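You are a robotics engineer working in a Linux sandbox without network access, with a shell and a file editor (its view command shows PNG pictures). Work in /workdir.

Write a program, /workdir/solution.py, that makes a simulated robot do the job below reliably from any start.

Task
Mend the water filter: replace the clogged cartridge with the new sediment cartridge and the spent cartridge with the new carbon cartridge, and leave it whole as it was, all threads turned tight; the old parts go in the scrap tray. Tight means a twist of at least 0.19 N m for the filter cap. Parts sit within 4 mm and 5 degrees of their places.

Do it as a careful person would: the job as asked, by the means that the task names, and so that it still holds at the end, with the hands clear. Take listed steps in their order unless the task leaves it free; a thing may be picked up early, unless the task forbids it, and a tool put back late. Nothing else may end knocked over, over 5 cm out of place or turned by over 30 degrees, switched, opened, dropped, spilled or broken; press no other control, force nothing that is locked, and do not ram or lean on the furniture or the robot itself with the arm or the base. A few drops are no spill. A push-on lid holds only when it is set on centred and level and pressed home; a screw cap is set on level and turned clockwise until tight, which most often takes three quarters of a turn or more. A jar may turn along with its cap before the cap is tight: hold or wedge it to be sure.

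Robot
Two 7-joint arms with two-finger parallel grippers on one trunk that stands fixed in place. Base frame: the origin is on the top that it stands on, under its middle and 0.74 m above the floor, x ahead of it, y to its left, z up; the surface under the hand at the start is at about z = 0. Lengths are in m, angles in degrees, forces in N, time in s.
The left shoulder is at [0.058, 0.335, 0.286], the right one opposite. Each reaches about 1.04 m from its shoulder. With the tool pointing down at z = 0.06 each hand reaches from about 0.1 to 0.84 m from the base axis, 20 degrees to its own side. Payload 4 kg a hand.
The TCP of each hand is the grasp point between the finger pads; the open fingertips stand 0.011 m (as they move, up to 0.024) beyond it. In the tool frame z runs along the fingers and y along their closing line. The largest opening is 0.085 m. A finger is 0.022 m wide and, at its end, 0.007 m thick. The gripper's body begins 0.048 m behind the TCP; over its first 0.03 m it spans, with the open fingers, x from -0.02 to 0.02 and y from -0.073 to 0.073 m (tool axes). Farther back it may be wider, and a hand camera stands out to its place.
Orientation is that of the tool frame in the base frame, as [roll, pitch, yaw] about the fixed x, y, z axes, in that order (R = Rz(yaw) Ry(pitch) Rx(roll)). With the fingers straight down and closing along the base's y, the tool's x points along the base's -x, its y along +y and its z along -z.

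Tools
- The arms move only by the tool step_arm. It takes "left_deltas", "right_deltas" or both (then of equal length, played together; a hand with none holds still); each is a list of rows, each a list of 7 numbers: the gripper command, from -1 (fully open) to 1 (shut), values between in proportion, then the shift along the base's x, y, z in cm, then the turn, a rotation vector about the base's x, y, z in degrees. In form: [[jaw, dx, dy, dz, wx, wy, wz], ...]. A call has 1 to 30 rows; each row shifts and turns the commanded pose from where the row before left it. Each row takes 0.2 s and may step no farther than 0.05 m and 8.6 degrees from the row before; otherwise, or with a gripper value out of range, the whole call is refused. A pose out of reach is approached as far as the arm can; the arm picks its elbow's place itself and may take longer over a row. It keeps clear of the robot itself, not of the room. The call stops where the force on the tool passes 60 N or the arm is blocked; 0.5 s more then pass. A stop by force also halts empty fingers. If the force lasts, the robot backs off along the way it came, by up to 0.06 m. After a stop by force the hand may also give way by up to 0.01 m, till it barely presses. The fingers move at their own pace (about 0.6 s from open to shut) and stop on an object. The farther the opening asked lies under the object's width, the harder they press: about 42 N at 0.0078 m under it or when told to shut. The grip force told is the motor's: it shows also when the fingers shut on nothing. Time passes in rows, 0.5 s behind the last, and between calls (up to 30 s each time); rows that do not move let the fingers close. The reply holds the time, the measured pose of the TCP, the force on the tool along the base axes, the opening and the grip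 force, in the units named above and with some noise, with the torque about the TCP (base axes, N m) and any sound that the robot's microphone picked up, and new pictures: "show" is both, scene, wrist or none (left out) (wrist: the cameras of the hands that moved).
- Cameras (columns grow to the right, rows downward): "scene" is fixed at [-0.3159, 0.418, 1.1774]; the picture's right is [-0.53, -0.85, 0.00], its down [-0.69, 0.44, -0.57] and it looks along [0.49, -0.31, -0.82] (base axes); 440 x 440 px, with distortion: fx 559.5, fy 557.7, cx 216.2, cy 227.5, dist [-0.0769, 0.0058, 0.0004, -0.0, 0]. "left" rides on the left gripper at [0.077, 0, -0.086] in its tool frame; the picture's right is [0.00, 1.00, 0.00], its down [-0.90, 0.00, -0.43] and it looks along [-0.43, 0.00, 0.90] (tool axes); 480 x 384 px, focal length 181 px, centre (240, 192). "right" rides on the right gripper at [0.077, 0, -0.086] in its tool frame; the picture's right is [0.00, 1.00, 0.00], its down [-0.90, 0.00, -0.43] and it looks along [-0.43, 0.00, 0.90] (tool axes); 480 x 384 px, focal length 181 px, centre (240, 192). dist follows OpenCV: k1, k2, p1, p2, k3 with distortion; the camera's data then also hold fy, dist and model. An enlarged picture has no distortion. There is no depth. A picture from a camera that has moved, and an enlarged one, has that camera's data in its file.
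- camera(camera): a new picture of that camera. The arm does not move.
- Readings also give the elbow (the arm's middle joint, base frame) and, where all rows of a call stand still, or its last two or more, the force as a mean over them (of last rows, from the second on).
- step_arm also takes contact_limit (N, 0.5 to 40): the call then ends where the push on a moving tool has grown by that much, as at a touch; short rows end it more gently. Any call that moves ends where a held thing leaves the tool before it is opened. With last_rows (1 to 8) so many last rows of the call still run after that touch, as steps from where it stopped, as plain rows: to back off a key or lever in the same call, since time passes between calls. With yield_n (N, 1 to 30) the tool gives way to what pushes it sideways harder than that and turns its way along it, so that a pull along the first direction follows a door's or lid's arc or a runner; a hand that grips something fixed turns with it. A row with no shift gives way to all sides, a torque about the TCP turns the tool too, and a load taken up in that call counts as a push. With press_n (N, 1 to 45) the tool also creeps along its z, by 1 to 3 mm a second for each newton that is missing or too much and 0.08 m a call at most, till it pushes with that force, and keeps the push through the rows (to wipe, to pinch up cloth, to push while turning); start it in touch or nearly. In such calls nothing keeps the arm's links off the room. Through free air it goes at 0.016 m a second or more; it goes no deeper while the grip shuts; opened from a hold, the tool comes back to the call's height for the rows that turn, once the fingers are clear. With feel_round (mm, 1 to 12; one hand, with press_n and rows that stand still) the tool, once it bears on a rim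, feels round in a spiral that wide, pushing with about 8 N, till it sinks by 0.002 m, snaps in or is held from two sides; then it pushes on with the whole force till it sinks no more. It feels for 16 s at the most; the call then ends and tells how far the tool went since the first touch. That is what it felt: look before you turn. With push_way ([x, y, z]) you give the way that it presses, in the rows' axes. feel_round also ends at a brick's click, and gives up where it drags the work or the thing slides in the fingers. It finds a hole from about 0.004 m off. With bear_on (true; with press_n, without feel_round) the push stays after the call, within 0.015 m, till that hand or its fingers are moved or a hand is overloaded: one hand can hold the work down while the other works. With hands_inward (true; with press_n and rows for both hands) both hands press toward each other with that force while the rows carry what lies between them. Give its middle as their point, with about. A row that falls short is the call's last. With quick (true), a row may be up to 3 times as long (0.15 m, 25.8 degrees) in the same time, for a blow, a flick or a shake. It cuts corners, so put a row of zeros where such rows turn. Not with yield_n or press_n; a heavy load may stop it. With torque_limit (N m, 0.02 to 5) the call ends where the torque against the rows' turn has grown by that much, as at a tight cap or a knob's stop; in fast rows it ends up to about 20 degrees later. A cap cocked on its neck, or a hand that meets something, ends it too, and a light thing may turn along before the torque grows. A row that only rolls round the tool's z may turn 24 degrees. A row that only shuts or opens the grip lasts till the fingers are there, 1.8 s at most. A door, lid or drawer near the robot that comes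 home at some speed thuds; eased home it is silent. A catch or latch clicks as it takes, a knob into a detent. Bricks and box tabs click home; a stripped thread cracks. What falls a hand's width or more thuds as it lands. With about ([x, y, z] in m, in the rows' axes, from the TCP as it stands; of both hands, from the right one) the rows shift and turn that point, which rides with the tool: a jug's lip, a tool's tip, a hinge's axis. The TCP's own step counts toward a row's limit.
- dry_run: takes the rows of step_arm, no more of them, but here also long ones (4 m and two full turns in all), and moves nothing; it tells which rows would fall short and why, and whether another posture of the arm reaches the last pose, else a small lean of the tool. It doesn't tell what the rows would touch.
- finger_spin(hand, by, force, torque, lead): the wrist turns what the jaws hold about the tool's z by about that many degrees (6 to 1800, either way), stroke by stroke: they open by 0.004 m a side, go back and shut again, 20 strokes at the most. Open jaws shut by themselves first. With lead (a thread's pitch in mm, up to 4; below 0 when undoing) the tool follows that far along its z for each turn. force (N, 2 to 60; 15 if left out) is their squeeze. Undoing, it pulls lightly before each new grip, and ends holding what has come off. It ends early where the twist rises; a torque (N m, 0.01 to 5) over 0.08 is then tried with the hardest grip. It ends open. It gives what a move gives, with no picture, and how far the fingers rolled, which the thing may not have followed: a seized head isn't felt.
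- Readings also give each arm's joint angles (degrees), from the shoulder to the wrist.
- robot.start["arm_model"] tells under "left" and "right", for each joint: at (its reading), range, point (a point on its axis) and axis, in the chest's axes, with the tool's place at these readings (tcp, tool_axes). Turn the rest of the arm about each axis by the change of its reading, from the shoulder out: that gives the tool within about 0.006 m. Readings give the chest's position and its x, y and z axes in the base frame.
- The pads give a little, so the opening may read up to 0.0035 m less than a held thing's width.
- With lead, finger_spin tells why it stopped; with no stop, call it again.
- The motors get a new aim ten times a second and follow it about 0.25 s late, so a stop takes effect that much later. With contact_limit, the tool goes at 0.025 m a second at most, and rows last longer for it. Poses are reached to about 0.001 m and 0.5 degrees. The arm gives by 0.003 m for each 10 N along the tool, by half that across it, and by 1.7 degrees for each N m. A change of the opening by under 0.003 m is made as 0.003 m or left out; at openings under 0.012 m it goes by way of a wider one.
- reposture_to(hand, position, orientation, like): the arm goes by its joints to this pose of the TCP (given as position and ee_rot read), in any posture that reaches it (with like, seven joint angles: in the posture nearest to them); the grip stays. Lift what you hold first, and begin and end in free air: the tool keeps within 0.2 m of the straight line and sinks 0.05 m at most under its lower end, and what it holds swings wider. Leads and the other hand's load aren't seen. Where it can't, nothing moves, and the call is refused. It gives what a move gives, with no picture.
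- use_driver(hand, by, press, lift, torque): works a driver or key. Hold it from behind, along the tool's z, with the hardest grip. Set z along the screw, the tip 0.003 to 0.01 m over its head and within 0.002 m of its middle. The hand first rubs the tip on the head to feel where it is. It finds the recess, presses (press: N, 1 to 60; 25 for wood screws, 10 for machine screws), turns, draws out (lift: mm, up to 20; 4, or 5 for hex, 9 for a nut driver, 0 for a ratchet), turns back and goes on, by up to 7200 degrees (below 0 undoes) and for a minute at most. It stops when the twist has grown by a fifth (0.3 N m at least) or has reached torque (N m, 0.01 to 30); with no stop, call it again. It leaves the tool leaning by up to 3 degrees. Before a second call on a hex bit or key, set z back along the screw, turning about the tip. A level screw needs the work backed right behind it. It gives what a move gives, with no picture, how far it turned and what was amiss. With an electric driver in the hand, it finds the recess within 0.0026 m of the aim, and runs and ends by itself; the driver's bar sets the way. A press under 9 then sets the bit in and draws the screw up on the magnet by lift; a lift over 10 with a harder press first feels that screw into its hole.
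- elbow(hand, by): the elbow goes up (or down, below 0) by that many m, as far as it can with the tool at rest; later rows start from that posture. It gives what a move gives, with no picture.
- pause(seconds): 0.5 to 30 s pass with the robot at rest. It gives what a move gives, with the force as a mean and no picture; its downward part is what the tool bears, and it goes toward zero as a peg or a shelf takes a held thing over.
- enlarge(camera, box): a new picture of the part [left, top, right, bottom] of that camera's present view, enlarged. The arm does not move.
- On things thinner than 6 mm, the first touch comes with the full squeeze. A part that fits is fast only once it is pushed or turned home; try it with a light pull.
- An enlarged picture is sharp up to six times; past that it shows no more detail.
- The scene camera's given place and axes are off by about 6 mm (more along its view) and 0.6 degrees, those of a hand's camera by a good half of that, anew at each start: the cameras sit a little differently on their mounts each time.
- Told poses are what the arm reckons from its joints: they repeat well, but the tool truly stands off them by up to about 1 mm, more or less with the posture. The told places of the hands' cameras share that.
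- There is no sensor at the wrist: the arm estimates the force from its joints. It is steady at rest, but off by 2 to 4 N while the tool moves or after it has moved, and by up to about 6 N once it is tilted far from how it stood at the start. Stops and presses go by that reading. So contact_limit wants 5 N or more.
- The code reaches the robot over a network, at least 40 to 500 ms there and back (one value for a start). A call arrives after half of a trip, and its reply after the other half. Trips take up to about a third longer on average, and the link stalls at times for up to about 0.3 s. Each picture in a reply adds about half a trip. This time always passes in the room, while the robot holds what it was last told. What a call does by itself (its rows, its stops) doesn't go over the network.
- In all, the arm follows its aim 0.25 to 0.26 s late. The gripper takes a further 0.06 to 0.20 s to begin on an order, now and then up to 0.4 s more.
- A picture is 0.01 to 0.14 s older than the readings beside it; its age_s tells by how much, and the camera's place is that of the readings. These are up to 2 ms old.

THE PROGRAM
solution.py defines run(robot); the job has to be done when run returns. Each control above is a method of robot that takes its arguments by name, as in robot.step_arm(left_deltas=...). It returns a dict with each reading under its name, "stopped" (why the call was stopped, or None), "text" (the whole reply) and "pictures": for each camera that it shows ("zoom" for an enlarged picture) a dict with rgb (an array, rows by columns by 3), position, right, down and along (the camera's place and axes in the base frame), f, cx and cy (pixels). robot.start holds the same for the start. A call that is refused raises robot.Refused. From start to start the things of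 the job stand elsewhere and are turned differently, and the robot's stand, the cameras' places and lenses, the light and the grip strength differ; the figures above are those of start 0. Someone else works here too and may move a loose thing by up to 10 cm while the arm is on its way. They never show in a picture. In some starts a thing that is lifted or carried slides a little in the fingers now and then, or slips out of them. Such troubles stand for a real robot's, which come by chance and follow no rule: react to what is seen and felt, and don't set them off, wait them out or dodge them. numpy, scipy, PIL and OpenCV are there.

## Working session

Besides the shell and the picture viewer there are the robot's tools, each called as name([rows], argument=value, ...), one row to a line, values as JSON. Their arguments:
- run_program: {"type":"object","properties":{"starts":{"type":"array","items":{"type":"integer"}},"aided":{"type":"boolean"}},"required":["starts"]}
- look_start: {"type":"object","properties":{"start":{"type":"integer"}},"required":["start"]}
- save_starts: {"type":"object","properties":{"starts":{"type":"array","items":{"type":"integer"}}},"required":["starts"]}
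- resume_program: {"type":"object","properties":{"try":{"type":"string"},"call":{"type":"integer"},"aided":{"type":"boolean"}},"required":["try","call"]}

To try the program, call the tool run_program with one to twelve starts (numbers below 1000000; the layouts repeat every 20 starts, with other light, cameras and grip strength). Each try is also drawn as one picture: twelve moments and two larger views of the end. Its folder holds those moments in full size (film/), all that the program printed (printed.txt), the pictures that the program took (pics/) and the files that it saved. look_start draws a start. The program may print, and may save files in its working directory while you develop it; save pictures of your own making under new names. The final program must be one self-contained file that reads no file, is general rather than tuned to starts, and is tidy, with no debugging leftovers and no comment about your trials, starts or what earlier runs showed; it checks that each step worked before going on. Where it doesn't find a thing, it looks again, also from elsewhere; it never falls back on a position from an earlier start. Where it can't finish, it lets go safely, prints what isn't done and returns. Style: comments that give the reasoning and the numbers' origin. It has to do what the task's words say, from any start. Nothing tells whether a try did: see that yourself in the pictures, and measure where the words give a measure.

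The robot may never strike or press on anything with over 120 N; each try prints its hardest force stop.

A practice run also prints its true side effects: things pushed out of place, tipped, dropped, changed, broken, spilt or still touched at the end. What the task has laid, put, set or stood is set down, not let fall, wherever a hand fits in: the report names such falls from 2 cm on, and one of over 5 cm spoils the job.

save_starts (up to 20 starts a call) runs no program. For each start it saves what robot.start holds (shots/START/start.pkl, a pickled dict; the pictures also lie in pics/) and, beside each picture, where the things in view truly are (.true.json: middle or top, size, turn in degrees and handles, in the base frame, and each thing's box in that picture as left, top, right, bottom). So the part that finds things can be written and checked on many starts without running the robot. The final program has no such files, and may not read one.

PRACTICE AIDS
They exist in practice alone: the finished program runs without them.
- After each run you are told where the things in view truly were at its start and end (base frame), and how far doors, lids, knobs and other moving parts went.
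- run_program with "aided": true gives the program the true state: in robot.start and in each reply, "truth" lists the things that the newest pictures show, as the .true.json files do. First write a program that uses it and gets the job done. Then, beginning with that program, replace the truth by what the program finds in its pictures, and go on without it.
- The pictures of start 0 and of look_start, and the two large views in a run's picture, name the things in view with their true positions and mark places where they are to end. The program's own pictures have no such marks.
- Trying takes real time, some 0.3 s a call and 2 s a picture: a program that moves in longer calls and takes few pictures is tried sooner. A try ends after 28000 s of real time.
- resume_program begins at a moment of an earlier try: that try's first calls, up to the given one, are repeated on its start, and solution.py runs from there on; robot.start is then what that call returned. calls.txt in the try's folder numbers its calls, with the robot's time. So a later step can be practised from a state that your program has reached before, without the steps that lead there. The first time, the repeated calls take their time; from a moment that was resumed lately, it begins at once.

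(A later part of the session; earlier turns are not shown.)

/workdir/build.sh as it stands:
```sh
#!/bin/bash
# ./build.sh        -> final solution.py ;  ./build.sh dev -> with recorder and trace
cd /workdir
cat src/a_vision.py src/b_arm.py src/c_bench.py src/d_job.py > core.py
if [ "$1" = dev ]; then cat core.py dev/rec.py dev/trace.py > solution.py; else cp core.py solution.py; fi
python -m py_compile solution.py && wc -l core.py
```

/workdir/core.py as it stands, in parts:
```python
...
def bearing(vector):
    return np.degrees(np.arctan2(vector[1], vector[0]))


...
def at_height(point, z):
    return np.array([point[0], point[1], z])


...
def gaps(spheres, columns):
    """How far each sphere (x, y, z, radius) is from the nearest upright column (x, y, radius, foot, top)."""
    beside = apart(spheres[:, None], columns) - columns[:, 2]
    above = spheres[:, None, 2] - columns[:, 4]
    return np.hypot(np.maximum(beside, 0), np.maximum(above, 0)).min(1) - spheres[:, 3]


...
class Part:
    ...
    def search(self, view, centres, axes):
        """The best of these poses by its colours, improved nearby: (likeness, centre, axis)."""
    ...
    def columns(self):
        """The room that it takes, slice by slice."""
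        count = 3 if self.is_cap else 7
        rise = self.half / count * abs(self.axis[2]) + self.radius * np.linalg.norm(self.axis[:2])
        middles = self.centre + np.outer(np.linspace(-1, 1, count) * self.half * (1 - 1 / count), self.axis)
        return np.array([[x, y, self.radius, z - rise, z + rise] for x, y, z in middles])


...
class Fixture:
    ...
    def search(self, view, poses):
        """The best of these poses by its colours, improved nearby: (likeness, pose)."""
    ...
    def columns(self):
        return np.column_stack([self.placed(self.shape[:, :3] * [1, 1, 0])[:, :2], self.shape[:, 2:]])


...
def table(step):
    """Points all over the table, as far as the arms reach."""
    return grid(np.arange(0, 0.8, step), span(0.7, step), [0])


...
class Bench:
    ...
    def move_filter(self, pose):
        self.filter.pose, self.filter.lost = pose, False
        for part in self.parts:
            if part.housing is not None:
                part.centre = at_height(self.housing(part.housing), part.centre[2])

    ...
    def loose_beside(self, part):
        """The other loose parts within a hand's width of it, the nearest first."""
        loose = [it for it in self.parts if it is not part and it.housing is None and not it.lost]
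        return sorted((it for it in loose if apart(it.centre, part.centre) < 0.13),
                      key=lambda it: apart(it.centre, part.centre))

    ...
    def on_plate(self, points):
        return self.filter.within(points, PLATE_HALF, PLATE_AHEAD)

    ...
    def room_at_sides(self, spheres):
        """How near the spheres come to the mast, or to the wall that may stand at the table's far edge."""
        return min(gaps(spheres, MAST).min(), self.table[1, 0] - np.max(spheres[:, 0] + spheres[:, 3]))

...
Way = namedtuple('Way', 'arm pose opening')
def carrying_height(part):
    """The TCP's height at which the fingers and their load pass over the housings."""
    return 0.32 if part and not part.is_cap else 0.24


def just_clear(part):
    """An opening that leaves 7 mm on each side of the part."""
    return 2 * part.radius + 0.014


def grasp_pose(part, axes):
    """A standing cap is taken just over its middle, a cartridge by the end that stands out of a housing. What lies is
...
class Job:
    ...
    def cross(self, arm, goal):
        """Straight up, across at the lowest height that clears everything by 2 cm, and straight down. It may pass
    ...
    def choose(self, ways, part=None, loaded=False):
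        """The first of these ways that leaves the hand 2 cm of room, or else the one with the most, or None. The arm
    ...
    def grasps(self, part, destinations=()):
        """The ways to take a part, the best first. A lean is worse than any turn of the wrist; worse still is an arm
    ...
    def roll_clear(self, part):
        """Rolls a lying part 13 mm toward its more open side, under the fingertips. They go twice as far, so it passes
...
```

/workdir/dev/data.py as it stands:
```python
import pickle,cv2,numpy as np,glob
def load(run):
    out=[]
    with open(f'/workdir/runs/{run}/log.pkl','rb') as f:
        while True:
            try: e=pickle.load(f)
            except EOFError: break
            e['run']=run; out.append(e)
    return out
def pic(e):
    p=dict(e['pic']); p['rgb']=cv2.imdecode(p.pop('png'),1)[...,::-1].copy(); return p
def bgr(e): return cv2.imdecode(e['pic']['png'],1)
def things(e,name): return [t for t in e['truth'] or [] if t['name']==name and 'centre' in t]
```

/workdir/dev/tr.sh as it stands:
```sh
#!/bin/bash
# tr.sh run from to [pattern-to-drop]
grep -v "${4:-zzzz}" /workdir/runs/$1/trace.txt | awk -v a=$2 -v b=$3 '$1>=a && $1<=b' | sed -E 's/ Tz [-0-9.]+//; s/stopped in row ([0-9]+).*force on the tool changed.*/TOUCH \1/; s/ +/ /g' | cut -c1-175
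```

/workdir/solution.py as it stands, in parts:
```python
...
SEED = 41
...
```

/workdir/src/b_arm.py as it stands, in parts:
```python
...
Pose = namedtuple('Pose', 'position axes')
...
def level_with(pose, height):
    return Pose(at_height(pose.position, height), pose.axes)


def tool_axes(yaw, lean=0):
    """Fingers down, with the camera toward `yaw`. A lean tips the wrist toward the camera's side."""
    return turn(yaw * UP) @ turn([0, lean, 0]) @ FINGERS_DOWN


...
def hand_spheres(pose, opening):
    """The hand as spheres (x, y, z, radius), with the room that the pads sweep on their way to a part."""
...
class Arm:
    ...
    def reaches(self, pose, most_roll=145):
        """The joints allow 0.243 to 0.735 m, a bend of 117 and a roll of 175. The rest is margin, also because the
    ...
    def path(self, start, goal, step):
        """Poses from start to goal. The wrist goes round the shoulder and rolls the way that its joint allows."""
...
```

```bash
cd /workdir; dev/tr.sh 031_start43 280 316 | cut -c1-170 | head -60; echo ----; dev/tr.sh 031_start44 158 180 | head -40; cat dev/q2.py
```

```text
 282.0 #143 step_arm l [0.3225, -0.1556, 0.3202] [180.0, 0.3, -61.5] F [-0.9, 0.4, 0.7] op 0.044 [45, 40, -39, 55, 24, 93, -14] 
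 283.1 #144 step_arm l [0.3225, -0.1554, 0.3204] [179.9, 0.3, -61.5] F [-1.0, 0.4, 0.7] op 0.044 [45, 39, -39, 55, 24, 93, -14] 
 284.7 #145 step_arm l [0.3226, -0.1554, 0.3203] [179.9, 0.3, -61.5] F [-0.9, 0.4, 0.5] op 0.0 [45, 39, -39, 55, 24, 93, -14] 
 284.7 #145 !!!!! TROUBLE the clogged cartridge slipped out of the fingers
 284.7 #145 back_off 
 286.1 #146 step_arm l [0.3226, -0.1554, 0.3203] [179.9, 0.3, -61.5] F [-1.0, 0.4, 0.5] op 0.0148 [45, 39, -39, 55, 24, 93, -14] 
 287.6 #147 step_arm l [0.3226, -0.1554, 0.3202] [179.9, 0.3, -61.5] F [-1.0, 0.5, 0.5] op 0.0848 [45, 39, -39, 55, 24, 93, -14] 
 287.6 #147 look_round 
 293.6 #148 step_arm l [0.3043, 0.6489, 0.3804] [179.8, -0.2, 51.8] F [-0.6, -2.1, 1.6] op 0.0848 [-55, 12, -3, 80, 0, 88, 1] 
 294.8 #149 reposture_to l [0.304, 0.6495, 0.38] [179.8, -0.2, 51.7] F [-1.0, -2.2, 2.1] op 0.0848 [-55, 12, -3, 80, 0, 88, 1] 
 298.4 #150 step_arm r [0.2942, -0.232, 0.3803] [-179.8, -0.5, -69.8] F [1.1, 0.7, 0.0] op 0.0852 [-10, -9, -26, 100, -3, 88, -86] 
 298.4 #151 TRACK tray [ 0.2947 -0.2324 0.5455] -> [ 0.2956 -0.2422 0.5455] cpu 0.2
 298.4 #151 look_round 
 303.6 #152 step_arm r [0.3227, -0.1548, 0.38] [-179.9, -0.4, 70.0] F [-0.2, -0.3, 0.2] op 0.0852 [6, 1, -27, 92, 0, 87, 37] 
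 305.3 #154 step_arm r [0.2801, -0.1495, 0.3798] [-180.0, -0.4, 70.0] F [1.4, 0.6, 0.1] op 0.0852 [7, -4, -28, 96, -2, 87, 34] 
 308.1 #156 step_arm r [0.5006, -0.1996, 0.3799] [-179.8, -0.4, 69.9] F [0.1, 0.7, -0.8] op 0.0852 [0, 22, -26, 68, 9, 92, 46] 
 308.1 #157 TRACK clogged cartridge [ 0.3224 -0.1552 0.2597] -> [0.444 0.0362 0.0625] (array([0., 0., 1.]), 'err [9.0, -24.8, 42.5] tilt 90') cpu 0.2
 308.1 #157 examine clogged cartridge
 311.0 #158 step_arm r [0.4434, 0.0369, 0.2398] [-179.9, -0.3, 44.0] F [0.7, 0.2, 0.9] op 0.0852 [32, 34, -20, 73, 12, 74, -8] 
 311.0 #160 -> fit q 0.17 [435.0, 37.7, 62.4] [0. 0. 1.]
 311.0 #160 -> fit q 0.25 [422.9, 64.1, 62.4] [0. 0. 1.]
 311.0 #160 -> fit q 0.79 [435.8, 60.6, 18.9] [-0.4104 0.9104 0.0527]
 311.0 #160 -> examine clogged cartridge [435.8, 60.6, 19.5] [-0.4109 0.9117 0. ] err [0.8, -0.4, -0.5] tilt 90
 311.0 #160 make_room clogged cartridge
 311.0 #160 roll_clear clogged cartridge
 311.0 #160 !!!!! TROUBLE no hand can get at the clogged cartridge
 311.0 #160 back_off 
 314.9 #161 step_arm r [0.4437, 0.0366, 0.2403] [-179.8, -0.4, 44.0] F [1.1, 0.1, 0.9] op 0.0852 [32, 34, -20, 73, 12, 74, -8] 
 314.9 #161 make_room clogged cartridge
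 314.9 #161 roll_clear clogged cartridge
 314.9 #161 !!!!! TROUBLE no hand can get at the clogged cartridge
 314.9 #161 back_off 
 315.9 #162 step_arm r [0.4437, 0.0366, 0.2403] [-179.8, -0.4, 44.0] F [1.1, 0.1, 0.9] op 0.0852 [32, 34, -20, 73, 12, 74, -8] 
 315.9 #162 make_room clogged cartridge
 315.9 #162 roll_clear clogged cartridge
 315.9 #162 !!!!! TROUBLE no hand can get at the clogged cartridge
 315.9 #162 back_off 
----
 158.9 #72 step_arm l [0.3102, 0.1796, 0.24] [-179.9, 0.1, -32.1] F [0.7, 0.0, -1.1] op 0.0632 [100, 4, 74, 119, -4, 60, 8] {'heard': 'thud'}
 159.9 #73 step_arm l [0.3102, 0.1794, 0.24] [-179.9, 0.1, -32.0] F [0.8, 0.0, -1.0] op 0.0632 [100, 4, 74, 119, -4, 60, 8] 
 161.3 #74 step_arm l [0.3102, 0.1794, 0.24] [-179.9, 0.1, -32.0] F [0.6, 0.0, -1.0] op 0.0 [100, 4, 74, 119, -4, 60, 8] 
 161.3 #74 !!!!! TROUBLE the first cap slipped out of the fingers
 161.3 #74 back_off 
 162.3 #75 step_arm l [0.3102, 0.1794, 0.24] [-179.9, 0.1, -32.0] F [0.7, -0.1, -1.0] op 0.0147 [100, 4, 74, 119, -4, 60, 8] 
 163.7 #76 step_arm l [0.3102, 0.1794, 0.2399] [-179.9, 0.1, -32.0] F [0.7, -0.1, -1.0] op 0.0853 [100, 4, 74, 119, -4, 60, 8] 
 163.7 #76 look_round 
 165.5 #77 step_arm l [0.3097, 0.1791, 0.3801] [179.9, 0.0, -70.1] F [1.5, 0.4, -1.2] op 0.0853 [110, -13, 64, 97, 12, 88, 24] 
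 165.5 #78 TRACK first cap [0.3102 0.1794 0.2328] -> [0.672 0.2031 0.023 ] (array([0., 0., 1.]), 'err [9.0, 3.1, -6.0] tilt 90') cpu 0.2
 165.5 #78 examine first cap
 165.5 #78 !!!!! TROUBLE no hand can get at the first cap
 165.5 #78 back_off 
 166.8 #79 step_arm l [0.3096, 0.1792, 0.3801] [179.9, 0.1, -70.1] F [1.6, 0.3, -1.1] op 0.0853 [110, -13, 64, 97, 12, 88, 24] 
 166.8 #79 look_round 
 171.3 #80 step_arm l [0.4997, 0.1998, 0.3801] [-179.9, 0.0, 70.0] F [1.3, 0.1, -1.0] op 0.0853 [58, 38, 89, 70, -40, 105, -52] 
 171.3 #81 TRACK first cap [0.672 0.2031 0.023 ] -> [0.666 0.2011 0.029 ] (array([0.3584, 0.9336, 0. ]), 'err [3.0, 1.1, 0.0] tilt 90') cpu 0.2
 171.3 #81 examine first cap
 171.3 #81 !!!!! TROUBLE no hand can get at the first cap
 171.3 #81 back_off 
 172.6 #82 step_arm l [0.4996, 0.1998, 0.3802] [-179.9, 0.0, 69.9] F [1.2, 0.1, -1.2] op 0.0853 [58, 38, 89, 70, -40, 105, -52] 
 172.6 #82 look_round 
 175.2 #83 step_arm l [0.4995, 0.1998, 0.3801] [179.9, 0.0, 0.1] F [1.0, -0.7, -0.2] op 0.0853 [55, 30, 71, 70, -29, 98, 9] 
 175.2 #84 TRACK first cap [0.666 0.2011 0.029 ] -> [0.664 0.1991 0.029 ] (array([0.2588, 0.9659, 0. ]), 'err [1.0, -0.9, 0.0] tilt 90') cpu 0.2
 175.2 #84 examine first cap
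 175.2 #84 !!!!! TROUBLE no hand can get at the first cap
 175.2 #84 back_off 
 176.5 #85 step_arm l [0.4995, 0.1997, 0.38] [-180.0, 0.0, 0.1] F [1.1, -0.7, -0.2] op 0.0853 [55, 30, 71, 70, -29, 98, 9] 
 176.5 #85 look_round 
 179.1 #86 step_arm l [0.4995, 0.1999, 0.3803] [-179.9, 0.1, -70.0] F [0.6, -0.3, 1.2] op 0.0853 [48, 25, 54, 70, -20, 95, 71] 
 179.1 #87 TRACK first cap [0.664 0.1991 0.029 ] -> [0.664 0.2031 0.023 ] (array([0., 0., 1.]), 'err [1.0, 3.1, -6.0] tilt 90') cpu 0.2
 179.1 #87 examine first cap
 179.1 #87 !!!!! TROUBLE no hand can get at the first cap
 179.1 #87 back_off 
import sys; sys.path[:0]=['/workdir','/workdir/dev']
import data, mont
run=sys.argv[1]; ns=[int(a) for a in sys.argv[2:]]
mont.mont([data.bgr(e) for e in data.load(run) if e['n'] in ns],cols=min(3,len(ns)),w=420)
```

```bash
cd /workdir && python dev/q2.py 031_start43 157 159 160 && cp /tmp/a.png /tmp/a1.png && python dev/q2.py 031_start44 78 81 84 && python -c "
import cv2,numpy as np
a,b=cv2.imread('/tmp/a1.png'),cv2.imread('/tmp/a.png'); cv2.imwrite('/tmp/b.png',np.vstack([a,b]))"
```

```text
(no output)
```

View /tmp/b.png

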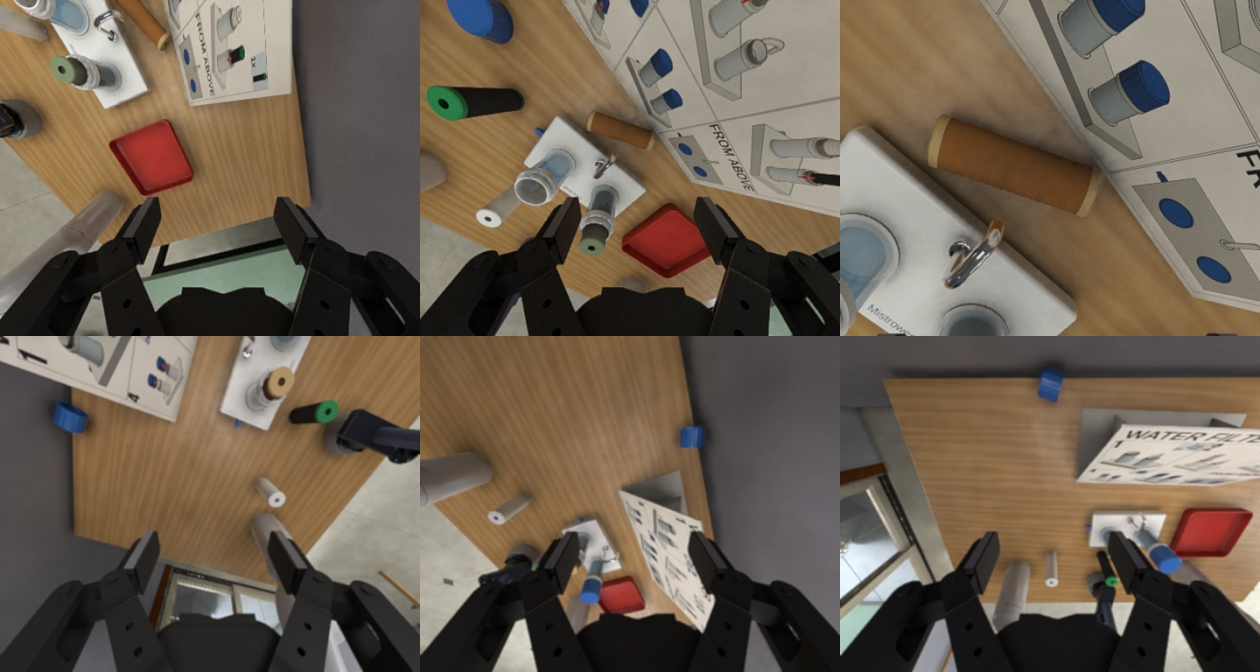

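```bash
cd /workdir && python - <<'E'
import glob,re,collections
rows=[]
for d in sorted(glob.glob('runs/0*_start*')):
    try: L=open(d+'/printed.txt').read().splitlines()
    except: continue
    n=int(d[5:8])
    if n<16: continue
    inj=[l for l in L if l.startswith('INJECT')]
    slips=[l for l in L if 'slipped out' in l]
    end='ok' if any('mended' in l for l in L) else ('FAIL' if any('Not done' in l for l in L) else '?')
    if slips or inj:
        last=[l for l in L if 'Trying' in l][-1:] if end!='ok' else []
        print(d[5:],end,'inj',len(inj),'slips',[re.search(r'the (\w+) (cap|cartridge) slipped',l).group(1)[:5] for l in slips], last[0][-50:] if last else '')
E
ls dev
```

```text
016_start2 ok inj 0 slips ['carbo'] 
019_start2 ok inj 0 slips ['carbo'] 
019_start4 ok inj 0 slips ['spent'] 
022_start1 ok inj 3 slips ['secon', 'spent'] 
022_start10 FAIL inj 2 slips ['carbo', 'first'] the second cap: no hand can get at the second cap.
022_start11 FAIL inj 3 slips ['sedim'] tridge: no hand can get at the sediment cartridge.
022_start13 FAIL inj 3 slips ['first'] is held: the first cap slipped out of the fingers.
022_start18 ok inj 3 slips ['secon', 'spent'] 
022_start3 ok inj 0 slips ['sedim'] 
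022_start8 ok inj 3 slips [] 
024_start11 ok inj 0 slips ['carbo'] 
024_start4 FAIL inj 0 slips ['carbo', 'carbo', 'carbo'] the carbon cartridge is not where it seemed to be.
028_start1 FAIL inj 0 slips ['sedim'] to stand: no hand can get at the carbon cartridge.
029_start1 FAIL inj 0 slips ['sedim'] o stand: the carbon cartridge is not where it was.
031_start40 ok inj 1 slips ['spent'] 
031_start41 ok inj 3 slips ['secon', 'first'] 
031_start42 ok inj 3 slips ['spent', 'sedim', 'sedim', 'sedim', 'sedim'] 
031_start43 FAIL inj 1 slips ['clogg'] rtridge: no hand can get at the clogged cartridge.
031_start44 FAIL inj 1 slips ['first'] f the first cap: no hand can get at the first cap.
031_start49 ok inj 1 slips [] 
031_start52 ok inj 3 slips ['sedim', 'sedim', 'secon'] 
031_start53 ok inj 1 slips ['clogg'] 
031_start55 ok inj 1 slips [] 
031_start58 ok inj 3 slips ['secon'] 
build_inj.sh
core_021.py
data.py
e1.py
e2.py
e3.py
e4.py
e5.py
e6.py
inj_run.py
inject.py
lay.py
lib0.py
lib1.py
m1.py
m2.py
m3.py
m4.py
mont.py
mounts.pkl
mounts2.pkl
o1.py
o2.py
o3.py
o4.py
o5.py
o6.py
o7.py
o8.py
o9.py
p1.py
p2.py
q1.py
q2.py
q3.py
q4.py
qs.py
rec.py
rolls.sh
src_v1
sub.py
survey.py
t1.py
t2.py
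t3.py
tr.sh
trace.py
tv1.py
tv2.py
tv3.py
tv4.py
tv5.py
tv6.py
tv7.py
v0.py
```

```bash
cd /workdir && ls shots | tr '\n' ' ' && ls shots/3 shots/3/pics && python - <<'E'
import json,glob
for f in glob.glob('shots/3/pics/*scene*.true.json'):
    print(json.load(open(f)))
E
sed -n 1,40p dev/p2.py
```

```text
0 1 10 11 12 13 14 15 16 17 18 19 2 3 4 5 6 7 8 9 shots/3:
pics
start.pkl

shots/3/pics:
000_left.json
000_left.png
000_left.true.json
000_right.json
000_right.png
000_right.true.json
000_scene.json
000_scene.png
000_scene.true.json
{'time_s': 0.0, 'things': [{'name': 'sediment cartridge', 'centre': [0.195, 0.134, 0.063], 'size': [0.039, 0.039, 0.125], 'yaw': -111.0, 'tilt': 0, 'foot_top_z': [0.0, 0.125], 'box': [245, 266, 271, 322]}, {'name': 'carbon cartridge', 'centre': [0.334, 0.245, 0.063], 'size': [0.039, 0.039, 0.125], 'yaw': 86.0, 'tilt': 0, 'foot_top_z': [0.0, 0.125], 'box': [152, 310, 181, 367]}, {'name': 'filter cap', 'centre': [0.305, 0.108, 0.146], 'size': [0.058, 0.058, 0.046], 'yaw': -90.0, 'tilt': 0, 'foot_top_z': [0.123, 0.169], 'box': [180, 227, 215, 269]}, {'name': 'filter cap', 'centre': [0.305, -0.008, 0.146], 'size': [0.058, 0.058, 0.046], 'yaw': -90.0, 'tilt': 0, 'foot_top_z': [0.123, 0.169], 'box': [193, 180, 225, 219]}, {'name': 'clogged cartridge', 'centre': [0.305, 0.108, 0.101], 'size': [0.039, 0.039, 0.125], 'yaw': -90.0, 'tilt': 0, 'foot_top_z': [0.038, 0.163], 'box': [189, 269, 210, 291]}, {'name': 'spent cartridge', 'centre': [0.305, -0.008, 0.101], 'size': [0.039, 0.039, 0.125], 'yaw': -90.0, 'tilt': 0, 'foot_top_z': [0.038, 0.163], 'box': [200, 221, 219, 241]}, {'name': 'scrap tray', 'top': [0.295, -0.24, 0.004], 'size': [0.194, 0.184], 'yaw': -90.0}, {'name': 'water filter', 'centre': [0.333, 0.059, 0.068], 'size': [0.248, 0.167, 0.135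], 'yaw': -90.0, 'tilt': 0, 'foot_top_z': [0.0, 0.135], 'box': [146, 209, 240, 323]}, {'name': 'leaflet', 'centre': [0.582, 0.057, 0.133], 'size': [0.42, 0.193, 0.265], 'yaw': -98.0, 'tilt': 0, 'foot_top_z': [0.0, 0.265], 'box': [-17, 86, 154, 358]}, {'name': 'scrap tray', 'centre': [0.295, -0.24, 0.018], 'size': [0.2, 0.19, 0.035], 'yaw': -90.0, 'tilt': 0, 'foot_top_z': [0.0, 0.035], 'box': [183, 135, 273, 207]}]}
def run(robot):
    robot=Rec(robot)
    st={'r':robot.start}
    L=Arm(robot,'left',st);R=Arm(robot,'right',st)
    def zoom(a,P,half,tag):
        robot.tag=tag
        c=a.p+a.R@np.array([0.077,0,-0.086]); q=a.R.T@(np.array(P)-c)
        d=q@[-0.43,0,0.903]; u=240+181.3*q[1]/d; v=192+181.3*(q@[-0.903,0,-0.43])/d
        h=int(np.clip(181.3*half/d/4,8,48))*4; w=h*5//4
        u=int(np.clip(u,w,480-w)); v=int(np.clip(v,h,384-h))
        return robot.enlarge(camera=a.side,box=[u-w,v-h,u+w,v+h])
    def see(arm,name,near=None,tag='',quiet=False):
        robot.tag=tag+':'+name
        r=robot.camera(camera=arm.side); ts=things(r,name)
        if not ts: ts=things(robot.camera(camera='scene'),name)
        if not ts: print('not seen',name); return None
        t=ts[0] if near is None else min(ts,key=lambda t:np.linalg.norm(np.array(t['centre'][:2])-near[:2]))
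        if not quiet: print('   see',tag,name,t['centre'],t['yaw'],t['tilt'],'rel',((np.array(t['centre'])-arm.p)*1000).round(1))
        return np.array(t['centre'])
    H=sorted([np.array(t['centre']) for t in things(robot.start,'filter cap')],key=lambda c:-c[1])
    def park(a):
        a.move([a.cp[0],a.cp[1],max(a.cp[2],0.3)],jaw=-1,step=0.045,settle=0); p=np.array([0.36,0.5*a.sg,0.38]); a.move(p,pose(a.az(p)+180),step=0.045,settle=0)
    class Lost(Exception): pass
    def chk(a,name):
        if a.st['r']['stopped'] or a.g('opening')<0.03:
            print('LOST',name); a.show(); robot.pause(seconds=2)
            a.move([a.cp[0],a.cp[1],0.36],jaw=-1); see(a,name,a.p,'lost'); robot.camera(camera='scene'); raise Lost
    def lift(a,z,name):
        a.move([a.cp[0],a.cp[1],z],step=0.025); chk(a,name)
    def job():
        park(R)
        L.move([0.27,0.2,0.41],pose(90),step=0.045); robot.tag='survey'; robot.camera(camera='left'); robot.camera(camera='right'); robot.camera(camera='scene')
        L.move([0.33,0.25,0.41],pose(180),step=0.045); r=robot.camera(camera='left')
        others=[np.array(things(r,n)[0]['centre']) for n in('sediment cartridge','carbon cartridge') if things(r,n)]
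        spots=[]
        mid=(H[0]+H[1])/2
        for a,h in((L,H[0]),(R,H[1])):
            az=a.az(h)
            for ph,z in((280,0.27),(160,0.21),(40,0.21)):
                a.move([h[0],h[1],z],pose(az+ph),step=0.045)
```

```bash
cd /workdir && cat > dev/mc.py <<'E'
"""offline: where can a lying cartridge not be got at?  mc.py SEED N -> /tmp/mc_SEED.pkl"""
import sys, json, pickle, glob, time
sys.path.insert(0,'/workdir')
import importlib, numpy as np
C = importlib.import_module(sys.argv[3] if len(sys.argv)>3 else 'core')
class R: pass
def job_for(n):
    r=R(); r.start=pickle.load(open(f'/workdir/shots/{n}/start.pkl','rb')); job=C.Job(r); b=job.bench
    T=[t for f in glob.glob(f'/workdir/shots/{n}/pics/*.true.json') for t in json.load(open(f))['things']]
    g=lambda name,key='centre':[t for t in T if t['name']==name and key in t]
    caps=np.unique([t['centre'] for t in g('filter cap')],axis=0)
    b.move_filter(np.array([*caps.mean(0)[:2],0.]))
    t=g('scrap tray','top')[0]; b.tray.pose,b.tray.lost=np.array([*t['top'][:2],0.]),False
    t=g('leaflet')[0]; b.leaflet.pose,b.leaflet.lost=np.array([*t['centre'][:2],t['yaw']+90]),False
    b.table=np.array([[0,-.6],[t['centre'][0]+.13,.6]])
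    for p in b.new:
        ts=g(p.name)
        if ts: p.centre=np.array(ts[0]['centre']); p.lost=False; p.measured=True
    for c in b.caps: c.housing=None; c.lost=True
    return job
class Got(Exception): pass
def verdict(job,part):
    if job.choose(job.grasps(part),part): return 'grasp'
    if [o for o in job.bench.loose_beside(part) if job.choose(job.grasps(o),o)]: return 'beside'
    def travel(*a): raise Got
    job.travel=travel
    try: job.roll_clear(part)
    except Got: return 'roll'
    except C.Trouble: return 'none'
def cases(seed,N):
    rng=np.random.default_rng(seed); jobs={}
    k=0
    while k<N:
        n=int(rng.integers(20)); job=job_for(n); b=job.bench
        i=int(rng.integers(4)); part=(b.old+b.new)[i]
        if part.lost: continue
        src=part.centre.copy()
        a=rng.uniform(0,np.pi); axis=np.array([np.cos(a),np.sin(a),0])
        way=rng.normal(size=2); way/=np.linalg.norm(way); dist=0.05+rng.exponential(0.08)
        part.housing=None; part.axis=axis; cols=np.vstack([b.columns(part),C.ROBOT]); cols=cols[cols[:,3]<.03]
        def free(c):
            sp=c+np.outer(np.linspace(-1,1,9)*(part.half-.006),axis)
            return C.gaps(np.column_stack([sp,[part.radius-.004]*9]),cols).min()>0 and not b.on_plate(c)
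        # rolls outward till it meets something
        c=None
        for d in np.arange(0.03,0.5,0.003):
            q=np.array([*(src[:2]+d*way),part.radius])
            if free(q):
                c=q
                if d>dist: break
            elif c is not None: break
        if c is None or c[0]<0.03 or c[0]>b.table[1,0]-.02: continue
        part.centre=c; k+=1
        yield n,i,job,part
if __name__=='__main__':
    out=[]
    for n,i,job,part in cases(int(sys.argv[1]),int(sys.argv[2])):
        out.append((n,i,part.centre,part.axis,verdict(job,part),job.bench.filter.pose))
    pickle.dump(out,open(f'/tmp/mc_{sys.argv[1]}.pkl','wb'))
    import collections
    print(collections.Counter((o[1]>1,o[4]) for o in out))
E
./build.sh; time (python dev/mc.py 1 250 & python dev/mc.py 2 250; wait)
```

```text
1647 core.py
Counter({(True, 'grasp'): 107, (False, 'grasp'): 82, (False, 'roll'): 28, (False, 'beside'): 18, (True, 'roll'): 5, (False, 'none'): 5, (True, 'beside'): 3, (True, 'none'): 2})
Counter({(True, 'grasp'): 106, (False, 'grasp'): 83, (False, 'roll'): 24, (False, 'beside'): 11, (True, 'roll'): 9, (True, 'beside'): 8, (False, 'none'): 7, (True, 'none'): 2})
real	0m6.179s
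user	0m11.663s
sys	0m0.271s
```

```bash
cd /workdir && cat > dev/mc2.py <<'E'
import sys; sys.argv=sys.argv[:3]; sys.path.insert(0,'/workdir/dev')
from mc import *
import collections
from itertools import product
def room_of(job,part,way):
    arm,pose,opening=way
    if not (arm.reaches(pose) and arm.reaches(C.level_with(pose,max(pose.position[2],C.carrying_height(part))))): return -1
    cols=np.vstack([job.bench.columns(part),C.ROBOT]); h=C.hand_spheres(pose,opening)
    return min(C.gaps(h,cols).min(),job.bench.room_at_sides(h))
def extra(job,part,offs,gap):
    for arm in job.arms:
        for by,lean,off in product((0,180),C.LEANS,offs):
            p=C.grasp_pose(part,C.tool_axes(C.bearing(part.axis)+by,lean))
            if off is not None: p=C.Pose(C.at_height(part.centre+off*part.axis,p.position[2]),p.axes)
            yield C.Way(arm,p,2*part.radius+2*gap)
def resolve(job,part):
    c0=part.centre.copy()
    for k in range(4):
        v=verdict(job,part)
        if v!='roll': break
        across=np.cross(C.UP,part.axis); cols=np.vstack([job.bench.columns(part),C.ROBOT])
        spine=part.centre+np.outer([0,.7,-.7],part.half*part.axis)
        to=max(across,-across,key=lambda to:C.gaps(np.column_stack([spine+.03*to,[0]*3]),cols).min())
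        part.centre=part.centre+.013*to
    part.centre=c0
    return v if k==0 else ('rolled' if v in('grasp','beside') else 'stuck')
cnt=collections.Counter()
for n,i,job,part in cases(int(sys.argv[1]),int(sys.argv[2])):
    v=resolve(job,part)
    if v=='grasp': cnt[v]+=1; continue
    r=[max(room_of(job,part,w) for w in extra(job,part,offs,gap)) for offs,gap in (([None],.007),([None,-.045,-.022,0,.022,.045],.007),([None],.004),([None,-.045,-.022,0,.022,.045],.004))]
    cnt[v]+=1
    for k,x in enumerate(r): cnt[v,k]+=int(x>-.002)
    if v in('none','stuck'): print(v,n,i,np.round(part.centre[:2]-job.bench.filter.pose[:2],3),round(C.bearing(part.axis)),np.round(np.array(r)*1000), 'leaf',np.round(job.bench.leaflet.pose[0]-.097-job.bench.filter.pose[0],3))
print(sorted(cnt.items(),key=str))
E
(python dev/mc2.py 1 300 > /tmp/o1 & python dev/mc2.py 2 300 > /tmp/o2; wait); cat /tmp/o1 /tmp/o2
```

```text
stuck 19 0 [ 0.069 -0.137] 178 [-6. 15. -5. 17.] leaf 0.202
none 9 3 [-0.225  0.179] 3 [-28. -22. -28. -22.] leaf 0.158
stuck 9 1 [ 0.012 -0.15 ] 15 [-4. -4. -4. -3.] leaf 0.158
stuck 3 0 [0.147 0.051] 84 [-9. -7. -8. -6.] leaf 0.18
stuck 18 1 [ 0.009 -0.151] 164 [-4. -4. -3. -3.] leaf 0.13
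none 12 1 [ 0.366 -0.058] 69 [-36. -36. -36. -36.] leaf 0.16
none 9 0 [0.359 0.088] 100 [-31. -31. -31. -31.] leaf 0.158
stuck 13 1 [0.175 0.163] 159 [-28. -13. -28. -13.] leaf 0.179
none 0 2 [-0.012  0.331] 147 [-20.  14. -20.  14.] leaf 0.193
stuck 19 0 [-0.106 -0.141] 6 [-7.  3. -7.  3.] leaf 0.202
stuck 19 3 [-0.308  0.31 ] 55 [-12.  13. -12.  14.] leaf 0.202
none 10 1 [ 0.394 -0.163] 6 [-40. -26. -40. -26.] leaf 0.195
stuck 18 3 [0.038 0.149] 155 [-10.   5. -10.   5.] leaf 0.13
stuck 19 1 [ 0.057 -0.146] 23 [-6. -3. -4. -1.] leaf 0.202
none 1 1 [0.322 0.145] 136 [-30. -20. -30. -19.] leaf 0.136
stuck 13 1 [-0.003 -0.154] 166 [-4. -4. -4. -4.] leaf 0.179
stuck 3 1 [-0.01  -0.163] 174 [-6. -6. -6. -5.] leaf 0.18
stuck 6 1 [ 0.076 -0.17 ] 179 [-6. -5. -6. -5.] leaf 0.18
none 19 0 [-0.121 -0.139] 12 [-22.   9. -22.   9.] leaf 0.202
stuck 15 1 [ 0.116 -0.087] 112 [-5. -3. -4. -2.] leaf 0.149
none 18 3 [-0.088  0.159] 104 [-3.  3. -3.  3.] leaf 0.13
stuck 7 0 [-0.051 -0.143] 9 [-4. -3. -2. -2.] leaf 0.167
none 9 3 [-0.143 -0.301] 95 [-4. -4. -4. -4.] leaf 0.158
none 16 1 [-0.147 -0.36 ] 67 [-6. -6. -6. -5.] leaf 0.161
[('beside', 26), ('grasp', 225), ('none', 10), ('rolled', 25), ('stuck', 14), (('beside', 0), 0), (('beside', 1), 11), (('beside', 2), 2), (('beside', 3), 12), (('none', 0), 0), (('none', 1), 3), (('none', 2), 0), (('none', 3), 3), (('rolled', 0), 0), (('rolled', 1), 16), (('rolled', 2), 6), (('rolled', 3), 17), (('stuck', 0), 0), (('stuck', 1), 4), (('stuck', 2), 0), (('stuck', 3), 6)]
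stuck 5 1 [ 0.019 -0.161] 9 [-6. -6. -6. -4.] leaf 0.182
stuck 5 0 [0.295 0.192] 176 [-14. -14. -14. -14.] leaf 0.182
none 4 3 [-0.03  -0.247] 31 [-4.  9. -3.  9.] leaf 0.165
none 3 0 [ 0.143 -0.011] 95 [-3. -2. -2. -0.] leaf 0.18
none 12 1 [-0.212 -0.448] 26 [-1000 -1000 -1000 -1000] leaf 0.16
stuck 18 3 [-0.06 -0.13] 145 [-6.  8. -5.  9.] leaf 0.13
none 17 1 [-0.13  -0.435] 26 [-6. -2. -6. -3.] leaf 0.21
stuck 11 0 [ 0.02  -0.154] 165 [-4. -4. -4. -4.] leaf 0.207
none 4 1 [-0.146 -0.394] 140 [-6.  7. -6.  7.] leaf 0.165
stuck 0 1 [ 0.019 -0.152] 18 [-5. -4. -4. -4.] leaf 0.193
none 4 0 [0.369 0.185] 149 [-10. -10. -10.  -9.] leaf 0.165
none 9 2 [-0.171  0.257] 70 [-14. -14. -14. -14.] leaf 0.158
none 5 1 [ 0.159 -0.013] 74 [-13. -13. -12. -12.] leaf 0.182
stuck 15 3 [ 0.051 -0.136] 3 [-6.  3. -6.  3.] leaf 0.149
none 0 1 [ 0.038 -0.307] 89 [-4. -4. -4. -3.] leaf 0.193
stuck 8 1 [-0.023 -0.164] 5 [-6. -6. -6. -6.] leaf 0.173
stuck 11 1 [-0.038 -0.166] 5 [-6. -6. -6. -6.] leaf 0.207
stuck 7 1 [ 0.041 -0.135] 179 [-6. -3. -6. -3.] leaf 0.167
stuck 19 1 [ 0.037 -0.143] 3 [-6. -6. -6. -5.] leaf 0.202
stuck 5 1 [ 0.027 -0.153] 164 [-4. -4. -3. -3.] leaf 0.182
[('beside', 24), ('grasp', 228), ('none', 9), ('rolled', 28), ('stuck', 11), (('beside', 0), 0), (('beside', 1), 11), (('beside', 2), 1), (('beside', 3), 13), (('none', 0), 0), (('none', 1), 3), (('none', 2), 1), (('none', 3), 3), (('rolled', 0), 0), (('rolled', 1), 12), (('rolled', 2), 4), (('rolled', 3), 13), (('stuck', 0), 0), (('stuck', 1), 2), (('stuck', 2), 0), (('stuck', 3), 2)]
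```

```bash
cd /workdir && cat > dev/mc3.py <<'E'
import sys; sys.argv=sys.argv[:3]; sys.path.insert(0,'/workdir/dev')
from mc import *
import collections
from itertools import product
plain=C.Job.grasps
def variant(leans,offs,rise):
    def grasps(self,part,destinations=()):
        ways=plain(self,part,destinations)
        if part.lying:
            for arm,by,lean,off in product(self.arms,(0,180),leans,offs):
                p=C.grasp_pose(part,C.tool_axes(C.bearing(part.axis)+by,lean))
                ways.append(C.Way(arm,C.Pose(C.at_height(part.centre+off*part.axis,p.position[2]+rise),p.axes),C.just_clear(part)))
        return ways
    return grasps
def resolve(job,part):
    c0=part.centre.copy()
    for k in range(4):
        v=verdict(job,part)
        if v!='roll': break
        across=np.cross(C.UP,part.axis); cols=np.vstack([job.bench.columns(part),C.ROBOT])
        spine=part.centre+np.outer([0,.7,-.7],part.half*part.axis)
        to=max(across,-across,key=lambda to:C.gaps(np.column_stack([spine+.03*to,[0]*3]),cols).min())
        part.centre=part.centre+.013*to
    part.centre=c0
    return v if k==0 else ('rolled' if v in('grasp','beside') else 'stuck')
O5=[0,.022,-.022,.045,-.045]; O3=[0,.045,-.045]
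V={'plain':([],[],0),'l0 o5 r0':([0],O5,0),'l0 o5 r6':([0],O5,.006),'l0 o3 r6':([0],O3,.006),'l15 o3 r6':([0,15,-15],O3,.006),'l15 o5 r6':([0,15,-15],O5,.006),'l15 o5 r8':([0,15,-15],O5,.008),'l30 o5 r6':([0,15,-15,30,-30],O5,.006)}
cnt={k:collections.Counter() for k in V}
for n,i,job,part in cases(int(sys.argv[1]),int(sys.argv[2])):
    for k,a in V.items():
        C.Job.grasps=variant(*a); v=resolve(job,part); cnt[k][v]+=1
        if k=='plain' and v=='grasp': break
        if k=='l15 o5 r6' and v in('none','stuck'): print(v,n,i,np.round(part.centre[:2]-job.bench.filter.pose[:2],3),round(C.bearing(part.axis)))
for k in V: print(k,sorted(cnt[k].items()))
E
(python dev/mc3.py 1 300 > /tmp/o1 & python dev/mc3.py 2 300 > /tmp/o2; wait); cat /tmp/o1 /tmp/o2
```

```text
none 9 3 [-0.225  0.179] 3
stuck 9 1 [ 0.012 -0.15 ] 15
stuck 3 0 [0.147 0.051] 84
none 12 1 [ 0.366 -0.058] 69
none 9 0 [0.359 0.088] 100
none 0 2 [-0.012  0.331] 147
none 10 1 [ 0.394 -0.163] 6
stuck 19 1 [ 0.057 -0.146] 23
none 1 1 [0.322 0.145] 136
stuck 13 1 [-0.003 -0.154] 166
stuck 3 1 [-0.01  -0.163] 174
none 16 1 [-0.147 -0.36 ] 67
plain [('beside', 26), ('grasp', 225), ('none', 10), ('rolled', 25), ('stuck', 14)]
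l0 o5 r0 [('beside', 21), ('grasp', 19), ('none', 10), ('rolled', 16), ('stuck', 9)]
l0 o5 r6 [('beside', 21), ('grasp', 22), ('none', 10), ('rolled', 16), ('stuck', 6)]
l0 o3 r6 [('beside', 23), ('grasp', 17), ('none', 10), ('rolled', 18), ('stuck', 7)]
l15 o3 r6 [('beside', 15), ('grasp', 33), ('none', 9), ('rolled', 13), ('stuck', 5)]
l15 o5 r6 [('beside', 14), ('grasp', 38), ('none', 7), ('rolled', 11), ('stuck', 5)]
l15 o5 r8 [('beside', 11), ('grasp', 42), ('none', 7), ('rolled', 11), ('stuck', 4)]
l30 o5 r6 [('beside', 14), ('grasp', 40), ('none', 5), ('rolled', 11), ('stuck', 5)]
stuck 5 1 [ 0.019 -0.161] 9
stuck 5 0 [0.295 0.192] 176
none 12 1 [-0.212 -0.448] 26
none 17 1 [-0.13  -0.435] 26
stuck 11 0 [ 0.02  -0.154] 165
none 4 1 [-0.146 -0.394] 140
stuck 0 1 [ 0.019 -0.152] 18
none 4 0 [0.369 0.185] 149
none 9 2 [-0.171  0.257] 70
none 5 1 [ 0.159 -0.013] 74
stuck 8 1 [-0.023 -0.164] 5
stuck 19 1 [ 0.037 -0.143] 3
stuck 5 1 [ 0.027 -0.153] 164
plain [('beside', 24), ('grasp', 228), ('none', 9), ('rolled', 28), ('stuck', 11)]
l0 o5 r0 [('beside', 19), ('grasp', 14), ('none', 9), ('rolled', 21), ('stuck', 9)]
l0 o5 r6 [('beside', 16), ('grasp', 20), ('none', 9), ('rolled', 20), ('stuck', 7)]
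l0 o3 r6 [('beside', 19), ('grasp', 16), ('none', 9), ('rolled', 21), ('stuck', 7)]
l15 o3 r6 [('beside', 15), ('grasp', 26), ('none', 7), ('rolled', 17), ('stuck', 7)]
l15 o5 r6 [('beside', 11), ('grasp', 32), ('none', 6), ('rolled', 16), ('stuck', 7)]
l15 o5 r8 [('beside', 9), ('grasp', 34), ('none', 6), ('rolled', 16), ('stuck', 7)]
l30 o5 r6 [('beside', 10), ('grasp', 35), ('none', 4), ('rolled', 16), ('stuck', 7)]
```

```bash
cd /workdir && sed -i 's/def variant(leans,offs,rise):/def variant(leans,offs,rise,gap=.007):/; s/C.just_clear(part)))$/2*part.radius+2*gap))/' dev/mc3.py && python - <<'E'
import re
s=open('/workdir/dev/mc3.py').read()
s=re.sub(r"V=\{.*\n","V={'plain':([],[],0),'l15 o5 r6':([0,15,-15],O5,.006,.004),'l15 o5 r7 g5':([0,15,-15],O5,.007,.005),'l15 o5 r8 g4':([0,15,-15],O5,.008,.004),'l30 o5 r8 g4':([0,15,-15,30,-30],O5,.008,.004),'l0 o5 r8 g4':([0],O5,.008,.004)}\n",s)
open('/workdir/dev/mc3.py','w').write(s)
E
(python dev/mc3.py 1 300 > /tmp/o1 & python dev/mc3.py 2 300 > /tmp/o2; wait); cat /tmp/o1 /tmp/o2
```

```text
none 9 3 [-0.225  0.179] 3
stuck 3 0 [0.147 0.051] 84
none 12 1 [ 0.366 -0.058] 69
none 9 0 [0.359 0.088] 100
none 0 2 [-0.012  0.331] 147
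none 10 1 [ 0.394 -0.163] 6
none 1 1 [0.322 0.145] 136
none 16 1 [-0.147 -0.36 ] 67
plain [('beside', 26), ('grasp', 225), ('none', 10), ('rolled', 25), ('stuck', 14)]
l15 o5 r6 [('beside', 13), ('grasp', 46), ('none', 7), ('rolled', 8), ('stuck', 1)]
l15 o5 r7 g5 [('beside', 13), ('grasp', 43), ('none', 7), ('rolled', 11), ('stuck', 1)]
l15 o5 r8 g4 [('beside', 10), ('grasp', 50), ('none', 7), ('rolled', 8)]
l30 o5 r8 g4 [('beside', 10), ('grasp', 52), ('none', 5), ('rolled', 8)]
l0 o5 r8 g4 [('beside', 19), ('grasp', 30), ('none', 10), ('rolled', 14), ('stuck', 2)]
stuck 5 0 [0.295 0.192] 176
none 12 1 [-0.212 -0.448] 26
none 17 1 [-0.13  -0.435] 26
none 4 1 [-0.146 -0.394] 140
none 4 0 [0.369 0.185] 149
none 9 2 [-0.171  0.257] 70
none 5 1 [ 0.159 -0.013] 74
plain [('beside', 24), ('grasp', 228), ('none', 9), ('rolled', 28), ('stuck', 11)]
l15 o5 r6 [('beside', 11), ('grasp', 37), ('none', 6), ('rolled', 17), ('stuck', 1)]
l15 o5 r7 g5 [('beside', 11), ('grasp', 35), ('none', 6), ('rolled', 18), ('stuck', 2)]
l15 o5 r8 g4 [('beside', 9), ('grasp', 39), ('none', 6), ('rolled', 17), ('stuck', 1)]
l30 o5 r8 g4 [('beside', 9), ('grasp', 42), ('none', 4), ('rolled', 16), ('stuck', 1)]
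l0 o5 r8 g4 [('beside', 16), ('grasp', 22), ('none', 9), ('rolled', 23), ('stuck', 2)]
```

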